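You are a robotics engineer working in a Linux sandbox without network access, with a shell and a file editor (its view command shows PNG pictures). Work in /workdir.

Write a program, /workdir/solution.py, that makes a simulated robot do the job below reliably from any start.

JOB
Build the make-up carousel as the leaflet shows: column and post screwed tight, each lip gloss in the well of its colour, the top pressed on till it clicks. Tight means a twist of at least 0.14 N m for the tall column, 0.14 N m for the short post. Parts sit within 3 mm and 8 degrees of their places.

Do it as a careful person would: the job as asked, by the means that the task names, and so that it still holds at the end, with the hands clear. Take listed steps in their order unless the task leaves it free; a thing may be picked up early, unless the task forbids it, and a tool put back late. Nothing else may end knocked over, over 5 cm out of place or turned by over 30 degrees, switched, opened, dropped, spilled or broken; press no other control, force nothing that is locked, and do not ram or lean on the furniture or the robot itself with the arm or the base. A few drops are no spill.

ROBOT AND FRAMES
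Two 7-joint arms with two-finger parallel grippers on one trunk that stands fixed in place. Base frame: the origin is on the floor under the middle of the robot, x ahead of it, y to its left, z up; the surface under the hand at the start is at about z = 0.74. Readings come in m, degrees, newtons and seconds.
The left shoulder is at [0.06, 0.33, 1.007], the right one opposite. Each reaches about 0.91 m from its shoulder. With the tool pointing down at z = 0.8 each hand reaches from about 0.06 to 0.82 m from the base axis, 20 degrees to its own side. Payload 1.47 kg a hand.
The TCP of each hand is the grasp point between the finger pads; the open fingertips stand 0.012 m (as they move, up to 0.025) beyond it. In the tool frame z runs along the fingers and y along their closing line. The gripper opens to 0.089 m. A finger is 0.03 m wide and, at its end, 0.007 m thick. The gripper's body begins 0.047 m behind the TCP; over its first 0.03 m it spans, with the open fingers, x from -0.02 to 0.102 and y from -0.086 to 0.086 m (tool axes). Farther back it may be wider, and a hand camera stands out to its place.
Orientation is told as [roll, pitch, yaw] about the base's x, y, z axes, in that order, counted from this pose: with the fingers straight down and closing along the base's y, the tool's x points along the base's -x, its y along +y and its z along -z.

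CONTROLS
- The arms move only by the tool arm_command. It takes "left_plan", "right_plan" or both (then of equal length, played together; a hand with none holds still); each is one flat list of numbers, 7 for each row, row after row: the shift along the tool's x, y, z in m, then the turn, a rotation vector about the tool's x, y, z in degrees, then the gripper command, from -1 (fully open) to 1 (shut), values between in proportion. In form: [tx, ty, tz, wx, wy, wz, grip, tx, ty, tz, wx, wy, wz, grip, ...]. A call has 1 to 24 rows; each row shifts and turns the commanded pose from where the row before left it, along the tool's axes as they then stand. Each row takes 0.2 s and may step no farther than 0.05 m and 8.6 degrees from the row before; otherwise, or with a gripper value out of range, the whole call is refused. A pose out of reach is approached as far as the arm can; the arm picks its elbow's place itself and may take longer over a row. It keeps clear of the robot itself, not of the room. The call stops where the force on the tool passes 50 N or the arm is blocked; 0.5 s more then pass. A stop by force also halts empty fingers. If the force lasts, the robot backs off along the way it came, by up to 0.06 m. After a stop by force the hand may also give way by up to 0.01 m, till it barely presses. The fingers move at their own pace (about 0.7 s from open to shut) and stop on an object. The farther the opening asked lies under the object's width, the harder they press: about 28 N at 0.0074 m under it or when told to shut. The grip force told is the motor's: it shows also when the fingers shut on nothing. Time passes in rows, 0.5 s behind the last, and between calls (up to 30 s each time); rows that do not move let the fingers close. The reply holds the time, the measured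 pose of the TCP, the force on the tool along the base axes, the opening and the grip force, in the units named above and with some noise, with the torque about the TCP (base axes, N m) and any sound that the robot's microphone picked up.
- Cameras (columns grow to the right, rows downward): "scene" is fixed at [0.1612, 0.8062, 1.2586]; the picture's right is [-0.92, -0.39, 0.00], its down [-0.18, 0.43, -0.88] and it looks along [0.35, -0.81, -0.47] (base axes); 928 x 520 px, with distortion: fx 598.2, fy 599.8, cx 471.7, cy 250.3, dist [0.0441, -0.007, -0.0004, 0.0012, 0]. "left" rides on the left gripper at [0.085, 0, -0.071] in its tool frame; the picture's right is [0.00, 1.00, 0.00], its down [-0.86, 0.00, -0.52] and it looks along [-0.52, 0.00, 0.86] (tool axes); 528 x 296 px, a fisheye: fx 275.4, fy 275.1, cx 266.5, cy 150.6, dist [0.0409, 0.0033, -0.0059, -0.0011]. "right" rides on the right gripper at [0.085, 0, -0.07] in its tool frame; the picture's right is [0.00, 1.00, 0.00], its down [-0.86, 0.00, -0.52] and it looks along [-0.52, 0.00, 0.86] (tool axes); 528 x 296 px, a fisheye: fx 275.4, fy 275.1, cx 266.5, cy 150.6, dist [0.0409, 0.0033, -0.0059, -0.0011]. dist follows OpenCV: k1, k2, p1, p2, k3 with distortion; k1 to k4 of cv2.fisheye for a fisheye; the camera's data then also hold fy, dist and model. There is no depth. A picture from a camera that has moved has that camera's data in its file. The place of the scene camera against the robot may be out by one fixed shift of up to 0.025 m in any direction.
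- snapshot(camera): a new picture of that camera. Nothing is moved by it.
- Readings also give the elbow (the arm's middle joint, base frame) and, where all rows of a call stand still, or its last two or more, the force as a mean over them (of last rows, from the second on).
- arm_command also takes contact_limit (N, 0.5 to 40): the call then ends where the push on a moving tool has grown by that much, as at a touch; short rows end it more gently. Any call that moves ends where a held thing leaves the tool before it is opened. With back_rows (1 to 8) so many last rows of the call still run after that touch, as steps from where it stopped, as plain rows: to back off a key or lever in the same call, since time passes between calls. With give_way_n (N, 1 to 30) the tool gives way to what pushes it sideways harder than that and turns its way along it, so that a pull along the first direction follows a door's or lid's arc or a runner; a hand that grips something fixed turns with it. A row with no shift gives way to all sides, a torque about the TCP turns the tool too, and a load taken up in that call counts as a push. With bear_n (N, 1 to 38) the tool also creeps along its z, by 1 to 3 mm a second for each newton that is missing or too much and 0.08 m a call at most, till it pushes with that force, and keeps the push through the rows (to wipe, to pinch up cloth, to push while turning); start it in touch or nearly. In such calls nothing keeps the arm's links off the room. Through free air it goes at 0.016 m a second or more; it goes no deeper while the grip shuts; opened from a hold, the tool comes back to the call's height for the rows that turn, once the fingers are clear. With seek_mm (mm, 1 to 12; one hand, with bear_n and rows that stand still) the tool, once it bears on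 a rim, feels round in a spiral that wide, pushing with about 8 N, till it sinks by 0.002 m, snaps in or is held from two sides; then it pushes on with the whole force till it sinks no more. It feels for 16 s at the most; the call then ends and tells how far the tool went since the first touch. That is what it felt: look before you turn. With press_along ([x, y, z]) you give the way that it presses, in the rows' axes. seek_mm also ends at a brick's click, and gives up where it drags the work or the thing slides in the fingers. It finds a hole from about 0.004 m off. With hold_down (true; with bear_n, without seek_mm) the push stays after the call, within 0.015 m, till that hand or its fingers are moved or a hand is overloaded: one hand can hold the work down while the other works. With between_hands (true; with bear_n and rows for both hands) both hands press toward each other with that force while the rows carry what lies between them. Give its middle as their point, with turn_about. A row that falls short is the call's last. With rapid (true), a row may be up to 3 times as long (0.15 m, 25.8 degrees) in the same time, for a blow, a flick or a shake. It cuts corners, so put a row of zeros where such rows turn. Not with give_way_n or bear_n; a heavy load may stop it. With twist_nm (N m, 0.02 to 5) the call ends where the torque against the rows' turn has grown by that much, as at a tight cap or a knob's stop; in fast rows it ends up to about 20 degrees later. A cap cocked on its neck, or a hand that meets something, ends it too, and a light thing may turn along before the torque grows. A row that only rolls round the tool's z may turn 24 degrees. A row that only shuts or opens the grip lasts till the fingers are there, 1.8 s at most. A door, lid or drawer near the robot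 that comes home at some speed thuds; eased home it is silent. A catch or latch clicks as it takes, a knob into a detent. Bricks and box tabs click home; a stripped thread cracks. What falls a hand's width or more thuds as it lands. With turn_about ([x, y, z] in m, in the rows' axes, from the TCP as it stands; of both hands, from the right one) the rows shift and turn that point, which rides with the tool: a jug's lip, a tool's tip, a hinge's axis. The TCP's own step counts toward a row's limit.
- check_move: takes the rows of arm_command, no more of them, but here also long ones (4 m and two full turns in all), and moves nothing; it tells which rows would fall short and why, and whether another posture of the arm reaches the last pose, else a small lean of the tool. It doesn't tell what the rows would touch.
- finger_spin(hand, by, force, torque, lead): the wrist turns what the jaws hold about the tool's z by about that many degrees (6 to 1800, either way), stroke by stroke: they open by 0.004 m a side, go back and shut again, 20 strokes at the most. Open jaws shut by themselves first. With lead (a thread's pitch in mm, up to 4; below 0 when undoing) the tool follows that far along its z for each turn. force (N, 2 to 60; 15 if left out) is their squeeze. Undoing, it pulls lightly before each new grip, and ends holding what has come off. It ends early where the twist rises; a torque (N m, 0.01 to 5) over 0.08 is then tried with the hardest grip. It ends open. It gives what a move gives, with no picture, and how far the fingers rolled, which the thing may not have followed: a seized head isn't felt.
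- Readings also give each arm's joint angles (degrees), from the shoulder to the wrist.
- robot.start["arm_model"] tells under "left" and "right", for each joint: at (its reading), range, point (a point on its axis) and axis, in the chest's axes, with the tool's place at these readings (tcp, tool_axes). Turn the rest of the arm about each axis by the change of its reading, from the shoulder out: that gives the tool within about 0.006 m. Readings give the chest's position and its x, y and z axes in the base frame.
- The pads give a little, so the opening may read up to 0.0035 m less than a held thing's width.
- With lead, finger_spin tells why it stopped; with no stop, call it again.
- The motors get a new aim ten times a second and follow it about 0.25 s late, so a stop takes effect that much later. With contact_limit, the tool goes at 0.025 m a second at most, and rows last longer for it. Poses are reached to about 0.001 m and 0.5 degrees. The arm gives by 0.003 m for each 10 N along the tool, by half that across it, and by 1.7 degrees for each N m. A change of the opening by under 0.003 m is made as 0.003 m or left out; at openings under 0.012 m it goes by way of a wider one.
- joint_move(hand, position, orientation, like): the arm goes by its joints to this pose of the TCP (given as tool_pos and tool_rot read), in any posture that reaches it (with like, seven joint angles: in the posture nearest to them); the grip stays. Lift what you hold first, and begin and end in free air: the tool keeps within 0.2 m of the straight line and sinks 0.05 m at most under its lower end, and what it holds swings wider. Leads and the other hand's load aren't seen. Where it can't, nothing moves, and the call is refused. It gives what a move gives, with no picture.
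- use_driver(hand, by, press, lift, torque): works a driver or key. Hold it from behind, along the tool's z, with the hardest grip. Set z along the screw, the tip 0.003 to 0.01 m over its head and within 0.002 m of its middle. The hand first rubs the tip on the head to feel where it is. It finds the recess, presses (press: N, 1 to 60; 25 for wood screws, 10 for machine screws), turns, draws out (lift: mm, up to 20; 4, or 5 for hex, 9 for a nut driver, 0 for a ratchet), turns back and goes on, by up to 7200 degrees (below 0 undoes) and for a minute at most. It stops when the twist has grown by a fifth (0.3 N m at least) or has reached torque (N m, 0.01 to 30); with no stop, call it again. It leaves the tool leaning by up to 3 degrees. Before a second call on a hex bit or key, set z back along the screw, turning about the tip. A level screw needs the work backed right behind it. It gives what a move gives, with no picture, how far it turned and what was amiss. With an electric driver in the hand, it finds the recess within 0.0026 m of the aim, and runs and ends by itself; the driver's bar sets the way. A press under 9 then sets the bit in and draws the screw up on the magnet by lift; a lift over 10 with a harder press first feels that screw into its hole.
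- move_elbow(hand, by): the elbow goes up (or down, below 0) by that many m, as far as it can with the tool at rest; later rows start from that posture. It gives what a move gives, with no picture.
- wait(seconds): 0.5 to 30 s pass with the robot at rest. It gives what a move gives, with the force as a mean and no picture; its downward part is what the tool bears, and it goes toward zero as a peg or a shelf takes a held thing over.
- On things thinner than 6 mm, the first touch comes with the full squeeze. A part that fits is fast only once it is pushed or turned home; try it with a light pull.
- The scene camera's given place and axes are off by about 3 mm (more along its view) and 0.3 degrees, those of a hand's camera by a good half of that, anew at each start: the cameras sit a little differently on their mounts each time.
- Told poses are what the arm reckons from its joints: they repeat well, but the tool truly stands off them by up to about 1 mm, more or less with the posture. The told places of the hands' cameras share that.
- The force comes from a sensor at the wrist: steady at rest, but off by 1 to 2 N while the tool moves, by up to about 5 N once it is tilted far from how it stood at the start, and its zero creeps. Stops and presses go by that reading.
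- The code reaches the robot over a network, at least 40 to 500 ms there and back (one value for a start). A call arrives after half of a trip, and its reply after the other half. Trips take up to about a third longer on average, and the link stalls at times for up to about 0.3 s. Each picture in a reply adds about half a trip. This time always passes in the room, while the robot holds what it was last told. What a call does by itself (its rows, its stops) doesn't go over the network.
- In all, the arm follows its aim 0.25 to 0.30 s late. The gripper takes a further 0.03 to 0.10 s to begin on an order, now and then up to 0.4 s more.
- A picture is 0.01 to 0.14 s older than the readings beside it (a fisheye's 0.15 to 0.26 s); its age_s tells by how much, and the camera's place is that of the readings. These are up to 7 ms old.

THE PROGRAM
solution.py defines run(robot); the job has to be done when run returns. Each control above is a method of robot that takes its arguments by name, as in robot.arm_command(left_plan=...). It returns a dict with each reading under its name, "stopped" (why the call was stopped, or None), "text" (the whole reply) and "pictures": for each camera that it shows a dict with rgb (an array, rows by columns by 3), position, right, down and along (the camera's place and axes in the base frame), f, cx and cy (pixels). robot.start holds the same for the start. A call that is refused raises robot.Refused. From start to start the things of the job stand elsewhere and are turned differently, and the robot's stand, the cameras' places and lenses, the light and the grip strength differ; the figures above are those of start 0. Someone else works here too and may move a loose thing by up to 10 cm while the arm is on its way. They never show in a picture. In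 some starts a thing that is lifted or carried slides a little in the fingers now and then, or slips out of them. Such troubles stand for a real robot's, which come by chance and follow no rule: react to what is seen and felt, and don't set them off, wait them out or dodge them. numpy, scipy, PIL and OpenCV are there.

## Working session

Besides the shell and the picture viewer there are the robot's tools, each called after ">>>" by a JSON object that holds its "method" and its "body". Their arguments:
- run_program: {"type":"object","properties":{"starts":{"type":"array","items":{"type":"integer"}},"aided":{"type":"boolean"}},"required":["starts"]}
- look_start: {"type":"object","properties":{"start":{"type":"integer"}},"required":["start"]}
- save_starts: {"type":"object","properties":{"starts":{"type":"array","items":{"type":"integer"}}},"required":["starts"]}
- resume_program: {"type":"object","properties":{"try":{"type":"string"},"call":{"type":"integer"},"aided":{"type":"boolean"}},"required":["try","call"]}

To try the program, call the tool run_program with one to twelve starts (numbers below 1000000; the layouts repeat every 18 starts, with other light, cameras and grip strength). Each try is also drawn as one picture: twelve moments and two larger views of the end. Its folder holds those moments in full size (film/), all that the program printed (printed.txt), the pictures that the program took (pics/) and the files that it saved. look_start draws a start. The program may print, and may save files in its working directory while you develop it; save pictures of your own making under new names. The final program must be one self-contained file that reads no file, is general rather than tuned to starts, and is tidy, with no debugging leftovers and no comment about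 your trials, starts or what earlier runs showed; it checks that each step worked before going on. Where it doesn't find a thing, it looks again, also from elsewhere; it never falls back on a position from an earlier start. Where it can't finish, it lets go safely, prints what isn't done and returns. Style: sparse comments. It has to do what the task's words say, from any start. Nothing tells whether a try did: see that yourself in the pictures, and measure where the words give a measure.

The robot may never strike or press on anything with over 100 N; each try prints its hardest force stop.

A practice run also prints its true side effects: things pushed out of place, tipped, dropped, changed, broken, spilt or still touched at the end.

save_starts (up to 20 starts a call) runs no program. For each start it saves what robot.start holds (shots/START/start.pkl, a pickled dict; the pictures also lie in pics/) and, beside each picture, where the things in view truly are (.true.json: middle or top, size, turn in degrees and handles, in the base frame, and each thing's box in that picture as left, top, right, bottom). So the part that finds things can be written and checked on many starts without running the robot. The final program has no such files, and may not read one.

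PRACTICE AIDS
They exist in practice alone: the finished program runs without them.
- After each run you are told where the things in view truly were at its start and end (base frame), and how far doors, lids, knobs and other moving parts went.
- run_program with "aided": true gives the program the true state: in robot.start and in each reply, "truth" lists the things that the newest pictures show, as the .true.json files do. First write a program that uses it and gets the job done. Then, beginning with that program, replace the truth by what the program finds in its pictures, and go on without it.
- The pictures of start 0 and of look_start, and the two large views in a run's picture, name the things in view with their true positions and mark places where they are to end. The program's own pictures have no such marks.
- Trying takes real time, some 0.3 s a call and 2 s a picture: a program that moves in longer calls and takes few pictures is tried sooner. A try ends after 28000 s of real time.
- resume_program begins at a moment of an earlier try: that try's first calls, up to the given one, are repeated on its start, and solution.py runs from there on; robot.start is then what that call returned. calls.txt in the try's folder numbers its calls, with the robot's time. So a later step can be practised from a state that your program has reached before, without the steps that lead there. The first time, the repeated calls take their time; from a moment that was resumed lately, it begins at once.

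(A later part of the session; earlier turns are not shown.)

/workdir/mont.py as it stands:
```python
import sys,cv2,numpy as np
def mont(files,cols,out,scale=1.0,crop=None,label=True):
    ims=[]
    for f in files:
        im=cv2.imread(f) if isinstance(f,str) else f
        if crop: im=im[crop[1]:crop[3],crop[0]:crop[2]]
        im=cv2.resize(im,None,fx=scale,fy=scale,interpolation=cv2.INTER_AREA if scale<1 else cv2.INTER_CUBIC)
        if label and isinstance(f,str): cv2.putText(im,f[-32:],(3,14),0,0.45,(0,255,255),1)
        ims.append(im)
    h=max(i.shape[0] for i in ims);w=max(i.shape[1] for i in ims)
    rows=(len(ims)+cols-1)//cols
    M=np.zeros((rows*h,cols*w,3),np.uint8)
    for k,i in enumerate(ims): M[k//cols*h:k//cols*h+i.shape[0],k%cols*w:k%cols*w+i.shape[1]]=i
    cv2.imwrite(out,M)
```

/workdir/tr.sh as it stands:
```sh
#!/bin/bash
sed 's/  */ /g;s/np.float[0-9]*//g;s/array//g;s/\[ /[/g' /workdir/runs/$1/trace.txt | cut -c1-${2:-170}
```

>>> {"method": "run_program", "body": {"starts": [25,26,27,28,29,30], "aided": true}}

```text
start 25: the program ran to its end; ended at 1477 s after 624 calls; force stops 0; side effects: none; picture: runs/043_start25/film.png
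truly, at the start (base frame, m): carousel foot middle [0.61, -0.1, 0.773], turned -90.0 degrees; bearing ring middle [0.681, 0.156, 0.744], turned -128.0 degrees; bearing ring middle [0.736, -0.128, 0.744], turned 102.0 degrees; divider middle [0.477, 0.28, 0.768], turned -90.0 degrees; brush pot middle [0.714, 0.063, 0.763], turned 109.0 degrees; divider middle [0.511, 0.28, 0.768], turned -90.0 degrees; brush pot middle [0.8, 0.161, 0.763], turned 156.0 degrees; divider middle [0.549, 0.28, 0.768], turned -90.0 degrees; brush pot middle [0.743, -0.012, 0.763], turned -59.0 degrees; divider middle [0.585, 0.28, 0.768], turned -90.0 degrees; brush pot middle [0.482, 0.352, 0.763], turned -124.0 degrees; lip gloss middle [0.767, -0.33, 0.771], turned 98.0 degrees; lip gloss middle [0.735, -0.521, 0.771], turned -173.0 degrees; lip gloss middle [0.7, -0.54, 0.771], turned 98.0 degrees; lip gloss middle [0.667, -0.214, 0.771], turned -93.0 degrees; large deck middle [0.496, 0.112, 0.754], turned -154.0 degrees
truly, at the end (base frame, m): carousel foot middle [0.488, -0.087, 0.773], turned -70.0 degrees; bearing ring middle [0.489, -0.087, 0.865], turned -169.0 degrees; divider middle [0.451, -0.035, 0.791], turned -53.0 degrees; brush pot middle [0.428, -0.079, 0.792], turned 175.0 degrees; divider middle [0.529, -0.137, 0.791], turned -53.0 degrees; brush pot middle [0.48, -0.15, 0.792], turned -77.0 degrees; divider middle [0.438, -0.128, 0.791], turned -143.0 degrees; brush pot middle [0.55, -0.096, 0.792], turned 53.0 degrees; divider middle [0.541, -0.05, 0.791], turned 37.0 degrees; brush pot middle [0.497, -0.026, 0.792], turned -180.0 degrees; lip gloss middle [0.48, -0.131, 0.904], turned 169.0 degrees; lip gloss middle [0.532, -0.096, 0.904], turned 168.0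 degrees; lip gloss middle [0.497, -0.044, 0.904], turned 169.0 degrees; lip gloss middle [0.445, -0.079, 0.904], turned -11.0 degrees; large deck middle [0.489, -0.087, 0.779], turned -143.0 degrees; small deck middle [0.489, -0.087, 0.883], turned -101.0 degrees
Trying again: the pot isn't where it should be.
BUILT

start 26: the program ran to its end; ended at 1542 s after 688 calls; force stops 0; side effects: none; picture: runs/043_start26/film.png
truly, at the start (base frame, m): carousel foot middle [0.546, -0.105, 0.773], turned -77.0 degrees; bearing ring middle [0.405, -0.081, 0.744], turned 84.0 degrees; bearing ring middle [0.704, -0.138, 0.744], turned -86.0 degrees; divider middle [0.428, 0.28, 0.768], turned -90.0 degrees; brush pot middle [0.701, -0.022, 0.763], turned -126.0 degrees; divider middle [0.461, 0.28, 0.768], turned -90.0 degrees; brush pot middle [0.701, -0.203, 0.763], turned -124.0 degrees; divider middle [0.5, 0.28, 0.768], turned -90.0 degrees; brush pot middle [0.433, 0.403, 0.763], turned 105.0 degrees; divider middle [0.536, 0.28, 0.768], turned -90.0 degrees; brush pot middle [0.374, 0.333, 0.763], turned 24.0 degrees; lip gloss middle [0.573, -0.468, 0.771], turned 111.0 degrees; lip gloss middle [0.719, -0.273, 0.771], turned 164.0 degrees; lip gloss middle [0.559, -0.541, 0.771], turned 160.0 degrees; lip gloss middle [0.393, -0.45, 0.771], turned -65.0 degrees; large deck middle [0.484, 0.11, 0.754], turned -83.0 degrees
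truly, at the end (base frame, m): carousel foot middle [0.488, -0.09, 0.773], turned -62.0 degrees; bearing ring middle [0.488, -0.09, 0.865], turned -53.0 degrees; divider middle [0.431, -0.12, 0.791], turned -151.0 degrees; brush pot middle [0.547, -0.107, 0.792], turned -23.0 degrees; divider middle [0.52, -0.145, 0.791], turned -61.0 degrees; brush pot middle [0.504, -0.03, 0.792], turned -139.0 degrees; divider middle [0.454, -0.035, 0.791], turned -61.0 degrees; brush pot middle [0.471, -0.15, 0.792], turned 61.0 degrees; divider middle [0.544, -0.06, 0.791], turned 29.0 degrees; brush pot middle [0.427, -0.074, 0.792], turned -142.0 degrees; lip gloss middle [0.53, -0.077, 0.904], turned -162.0 degrees; lip gloss middle [0.474, -0.048, 0.904], turned -162.0 degrees; lip gloss middle [0.446, -0.104, 0.904], turned 108.0 degrees; lip gloss middle [0.501, -0.133, 0.904], turned 18.0 degrees; large deck middle [0.487, -0.09, 0.779], turned -61.0 degrees; small deck middle [0.488, -0.091, 0.883], turned 18.0 degrees
BUILT

start 27: the program ran to its end; ended at 1747 s after 742 calls; force stops 0; side effects: none; picture: runs/043_start27/film.png
truly, at the start (base frame, m): carousel foot middle [0.56, -0.15, 0.773], turned -90.0 degrees; bearing ring middle [0.71, -0.227, 0.744], turned -126.0 degrees; bearing ring middle [0.404, -0.36, 0.744], turned -105.0 degrees; divider middle [0.427, 0.23, 0.768], turned -90.0 degrees; brush pot middle [0.415, -0.103, 0.763], turned 103.0 degrees; divider middle [0.461, 0.23, 0.768], turned -90.0 degrees; brush pot middle [0.694, -0.004, 0.763], turned -19.0 degrees; divider middle [0.499, 0.23, 0.768], turned -90.0 degrees; brush pot middle [0.698, 0.169, 0.763], turned 120.0 degrees; divider middle [0.535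, 0.23, 0.768], turned -90.0 degrees; brush pot middle [0.641, 0.273, 0.763], turned -136.0 degrees; lip gloss middle [0.391, -0.45, 0.771], turned -105.0 degrees; lip gloss middle [0.727, -0.061, 0.771], turned 88.0 degrees; lip gloss middle [0.674, -0.479, 0.771], turned -67.0 degrees; lip gloss middle [0.529, -0.584, 0.771], turned -100.0 degrees; large deck middle [0.53, 0.049, 0.754], turned -88.0 degrees
truly, at the end (base frame, m): carousel foot middle [0.441, -0.133, 0.773], turned -60.0 degrees; bearing ring middle [0.441, -0.132, 0.865], turned -95.0 degrees; divider middle [0.411, -0.076, 0.791], turned 119.0 degrees; brush pot middle [0.501, -0.15, 0.792], turned -179.0 degrees; divider middle [0.473, -0.188, 0.791], turned -61.0 degrees; brush pot middle [0.457, -0.073, 0.792], turned -64.0 degrees; divider middle [0.499, -0.103, 0.791], turned 29.0 degrees; brush pot middle [0.381, -0.116, 0.792], turned 15.0 degrees; divider middle [0.385, -0.166, 0.791], turned -151.0 degrees; brush pot middle [0.423, -0.193, 0.792], turned 178.0 degrees; lip gloss middle [0.485, -0.132, 0.904], turned 0.0 degrees; lip gloss middle [0.441, -0.089, 0.904], turned 2.0 degrees; lip gloss middle [0.397, -0.133, 0.904], turned 1.0 degrees; lip gloss middle [0.441, -0.176, 0.904], turned 90.0 degrees; large deck middle [0.441, -0.133, 0.779], turned -61.0 degrees; small deck middle [0.441, -0.133, 0.883], turned 0.0 degrees
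Trying again: the pot isn't where it should be.
Trying again: the divider isn't where it should be.
Trying again: the divider isn't where it should be.
BUILT

start 28: the program ran to its end; ended at 1474 s after 646 calls; force stops 0; side effects: none; picture: runs/043_start28/film.png
truly, at the start (base frame, m): carousel foot middle [0.56, -0.1, 0.773], turned -90.0 degrees; bearing ring middle [0.715, 0.061, 0.744], turned -89.0 degrees; bearing ring middle [0.439, -0.084, 0.744], turned -146.0 degrees; divider middle [0.428, 0.28, 0.768], turned -90.0 degrees; brush pot middle [0.675, -0.041, 0.763], turned 172.0 degrees; divider middle [0.461, 0.28, 0.768], turned -90.0 degrees; brush pot middle [0.786, 0.096, 0.763], turned -23.0 degrees; divider middle [0.5, 0.28, 0.768], turned -90.0 degrees; brush pot middle [0.364, 0.258, 0.763], turned -77.0 degrees; divider middle [0.536, 0.28, 0.768], turned -90.0 degrees; brush pot middle [0.684, 0.378, 0.763], turned -167.0 degrees; lip gloss middle [0.382, -0.274, 0.771], turned -84.0 degrees; lip gloss middle [0.383, -0.377, 0.771], turned -17.0 degrees; lip gloss middle [0.648, -0.35, 0.771], turned 160.0 degrees; lip gloss middle [0.387, -0.214, 0.771], turned 13.0 degrees; large deck middle [0.504, 0.117, 0.754], turned -87.0 degrees
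truly, at the end (base frame, m): carousel foot middle [0.424, -0.069, 0.773], turned -63.0 degrees; divider middle [0.445, -0.008, 0.791], turned 73.0 degrees; brush pot middle [0.479, -0.04, 0.792], turned 64.0 degrees; divider middle [0.486, -0.086, 0.791], turned -17.0 degrees; brush pot middle [0.369, -0.098, 0.792], turned -25.0 degrees; divider middle [0.363, -0.052, 0.791], turned 163.0 degrees; brush pot middle [0.395, -0.014, 0.792], turned -93.0 degrees; divider middle [0.407, -0.131, 0.791], turned -107.0 degrees; brush pot middle [0.454, -0.124, 0.792], turned 130.0 degrees; lip gloss middle [0.468, -0.071, 0.904], turned 177.0 degrees; lip gloss middle [0.427, -0.024, 0.904], turned -3.0 degrees; lip gloss middle [0.38, -0.066, 0.904], turned -94.0 degrees; lip gloss middle [0.422, -0.112, 0.904], turned -3.0 degrees; large deck middle [0.424, -0.069, 0.779], turned -107.0 degrees; small deck middle [0.424, -0.069, 0.883], turned -3.0 degrees; tall column middle [0.424, -0.069, 0.852], turned -57.0 degrees
Trying again: the post slipped out of the fingers.
BUILT

start 29: the program ran to its end; ended at 1887 s after 807 calls; force stops 0; side effects: none; picture: runs/043_start29/film.png
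truly, at the start (base frame, m): carousel foot middle [0.608, 0.066, 0.773], turned -91.0 degrees; bearing ring middle [0.753, 0.081, 0.744], turned 134.0 degrees; bearing ring middle [0.463, 0.018, 0.744], turned 139.0 degrees; divider middle [0.478, 0.43, 0.768], turned -90.0 degrees; brush pot middle [0.762, 0.011, 0.763], turned -135.0 degrees; divider middle [0.511, 0.43, 0.768], turned -90.0 degrees; brush pot middle [0.66, -0.056, 0.763], turned -101.0 degrees; divider middle [0.55, 0.43, 0.768], turned -90.0 degrees; brush pot middle [0.747, 0.325, 0.763], turned -36.0 degrees; divider middle [0.586, 0.43, 0.768], turned -90.0 degrees; brush pot middle [0.634, 0.5, 0.763], turned -29.0 degrees; lip gloss middle [0.655, -0.119, 0.771], turned 125.0 degrees; lip gloss middle [0.597, -0.4, 0.771], turned 23.0 degrees; lip gloss middle [0.657, -0.19, 0.771], turned -175.0 degrees; lip gloss middle [0.711, -0.205, 0.771], turned 144.0 degrees; large deck middle [0.557, 0.263, 0.754], turned -90.0 degrees
truly, at the end (base frame, m): carousel foot middle [0.517, 0.058, 0.773], turned -132.0 degrees; divider middle [0.494, -0.003, 0.791], turned -113.0 degrees; brush pot middle [0.575, 0.082, 0.792], turned 98.0 degrees; brush pot middle [0.493, 0.116, 0.792], turned -93.0 degrees; divider middle [0.578, 0.035, 0.791], turned -23.0 degrees; brush pot middle [0.54, 0.0, 0.792], turned 0.0 degrees; divider middle [0.457, 0.081, 0.791], turned 157.0 degrees; brush pot middle [0.46, 0.035, 0.792], turned -68.0 degrees; lip gloss middle [0.5, 0.099, 0.904], turned -157.0 degrees; lip gloss middle [0.476, 0.041, 0.904], turned -67.0 degrees; lip gloss middle [0.534, 0.018, 0.904], turned 113.0 degrees; lip gloss middle [0.557, 0.076, 0.904], turned 113.0 degrees; large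 deck middle [0.517, 0.058, 0.779], turned -113.0 degrees; small deck middle [0.517, 0.059, 0.883], turned 113.0 degrees; tall column middle [0.517, 0.058, 0.852], turned 114.0 degrees; short post middle [0.517, 0.058, 0.931], turned 159.0 degrees
Trying again: the column slipped out of the fingers.
Trying again: the column isn't where it should be.
Trying again: the column isn't where it should be.
BUILT

start 30: the program ran to its end; ended at 1717 s after 781 calls; force stops 0; side effects: none; picture: runs/043_start30/film.png
truly, at the start (base frame, m): carousel foot middle [0.595, -0.048, 0.773], turned 90.0 degrees; bearing ring middle [0.461, -0.091, 0.744], turned -134.0 degrees; bearing ring middle [0.433, -0.187, 0.744], turned -116.0 degrees; divider middle [0.478, 0.38, 0.768], turned -90.0 degrees; brush pot middle [0.728, 0.145, 0.763], turned -5.0 degrees; divider middle [0.511, 0.38, 0.768], turned -90.0 degrees; brush pot middle [0.691, 0.357, 0.763], turned -7.0 degrees; divider middle [0.55, 0.38, 0.768], turned -90.0 degrees; brush pot middle [0.605, 0.076, 0.763], turned -174.0 degrees; divider middle [0.586, 0.38, 0.768], turned -90.0 degrees; brush pot middle [0.651, 0.436, 0.763], turned 173.0 degrees; lip gloss middle [0.442, -0.321, 0.771], turned 88.0 degrees; lip gloss middle [0.72, -0.024, 0.771], turned 127.0 degrees; lip gloss middle [0.724, 0.019, 0.771], turned -25.0 degrees; lip gloss middle [0.75, -0.138, 0.771], turned 176.0 degrees; large deck middle [0.538, 0.224, 0.754], turned -82.0 degrees
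truly, at the end (base frame, m): carousel foot middle [0.468, 0.046, 0.773], turned 60.0 degrees; divider middle [0.485, 0.108, 0.791], turned 73.0 degrees; brush pot middle [0.523, 0.076, 0.792], turned -65.0 degrees; divider middle [0.406, 0.063, 0.791], turned 163.0 degrees; brush pot middle [0.439, 0.1, 0.792], turned -158.0 degrees; divider middle [0.531, 0.029, 0.791], turned -17.0 degrees; brush pot middle [0.497, -0.009, 0.792], turned 3.0 degrees; divider middle [0.451, -0.016, 0.791], turned -107.0 degrees; brush pot middle [0.413, 0.017, 0.792], turned 140.0 degrees; lip gloss middle [0.487, 0.006, 0.904], turned -156.0 degrees; lip gloss middle [0.51, 0.064, 0.904], turned 114.0 degrees; lip gloss middle [0.451, 0.087, 0.904], turned -66.0 degrees; lip gloss middle [0.429, 0.028, 0.904], turned -156.0 degrees; large deck middle [0.468, 0.046, 0.779], turned -107.0 degrees; small deck middle [0.469, 0.046, 0.883], turned -66.0 degrees; tall column middle [0.468, 0.046, 0.852], turned 45.0 degrees
Trying again: the column slipped out of the fingers.
Trying again: the pot isn't where it should be.
BUILT
```

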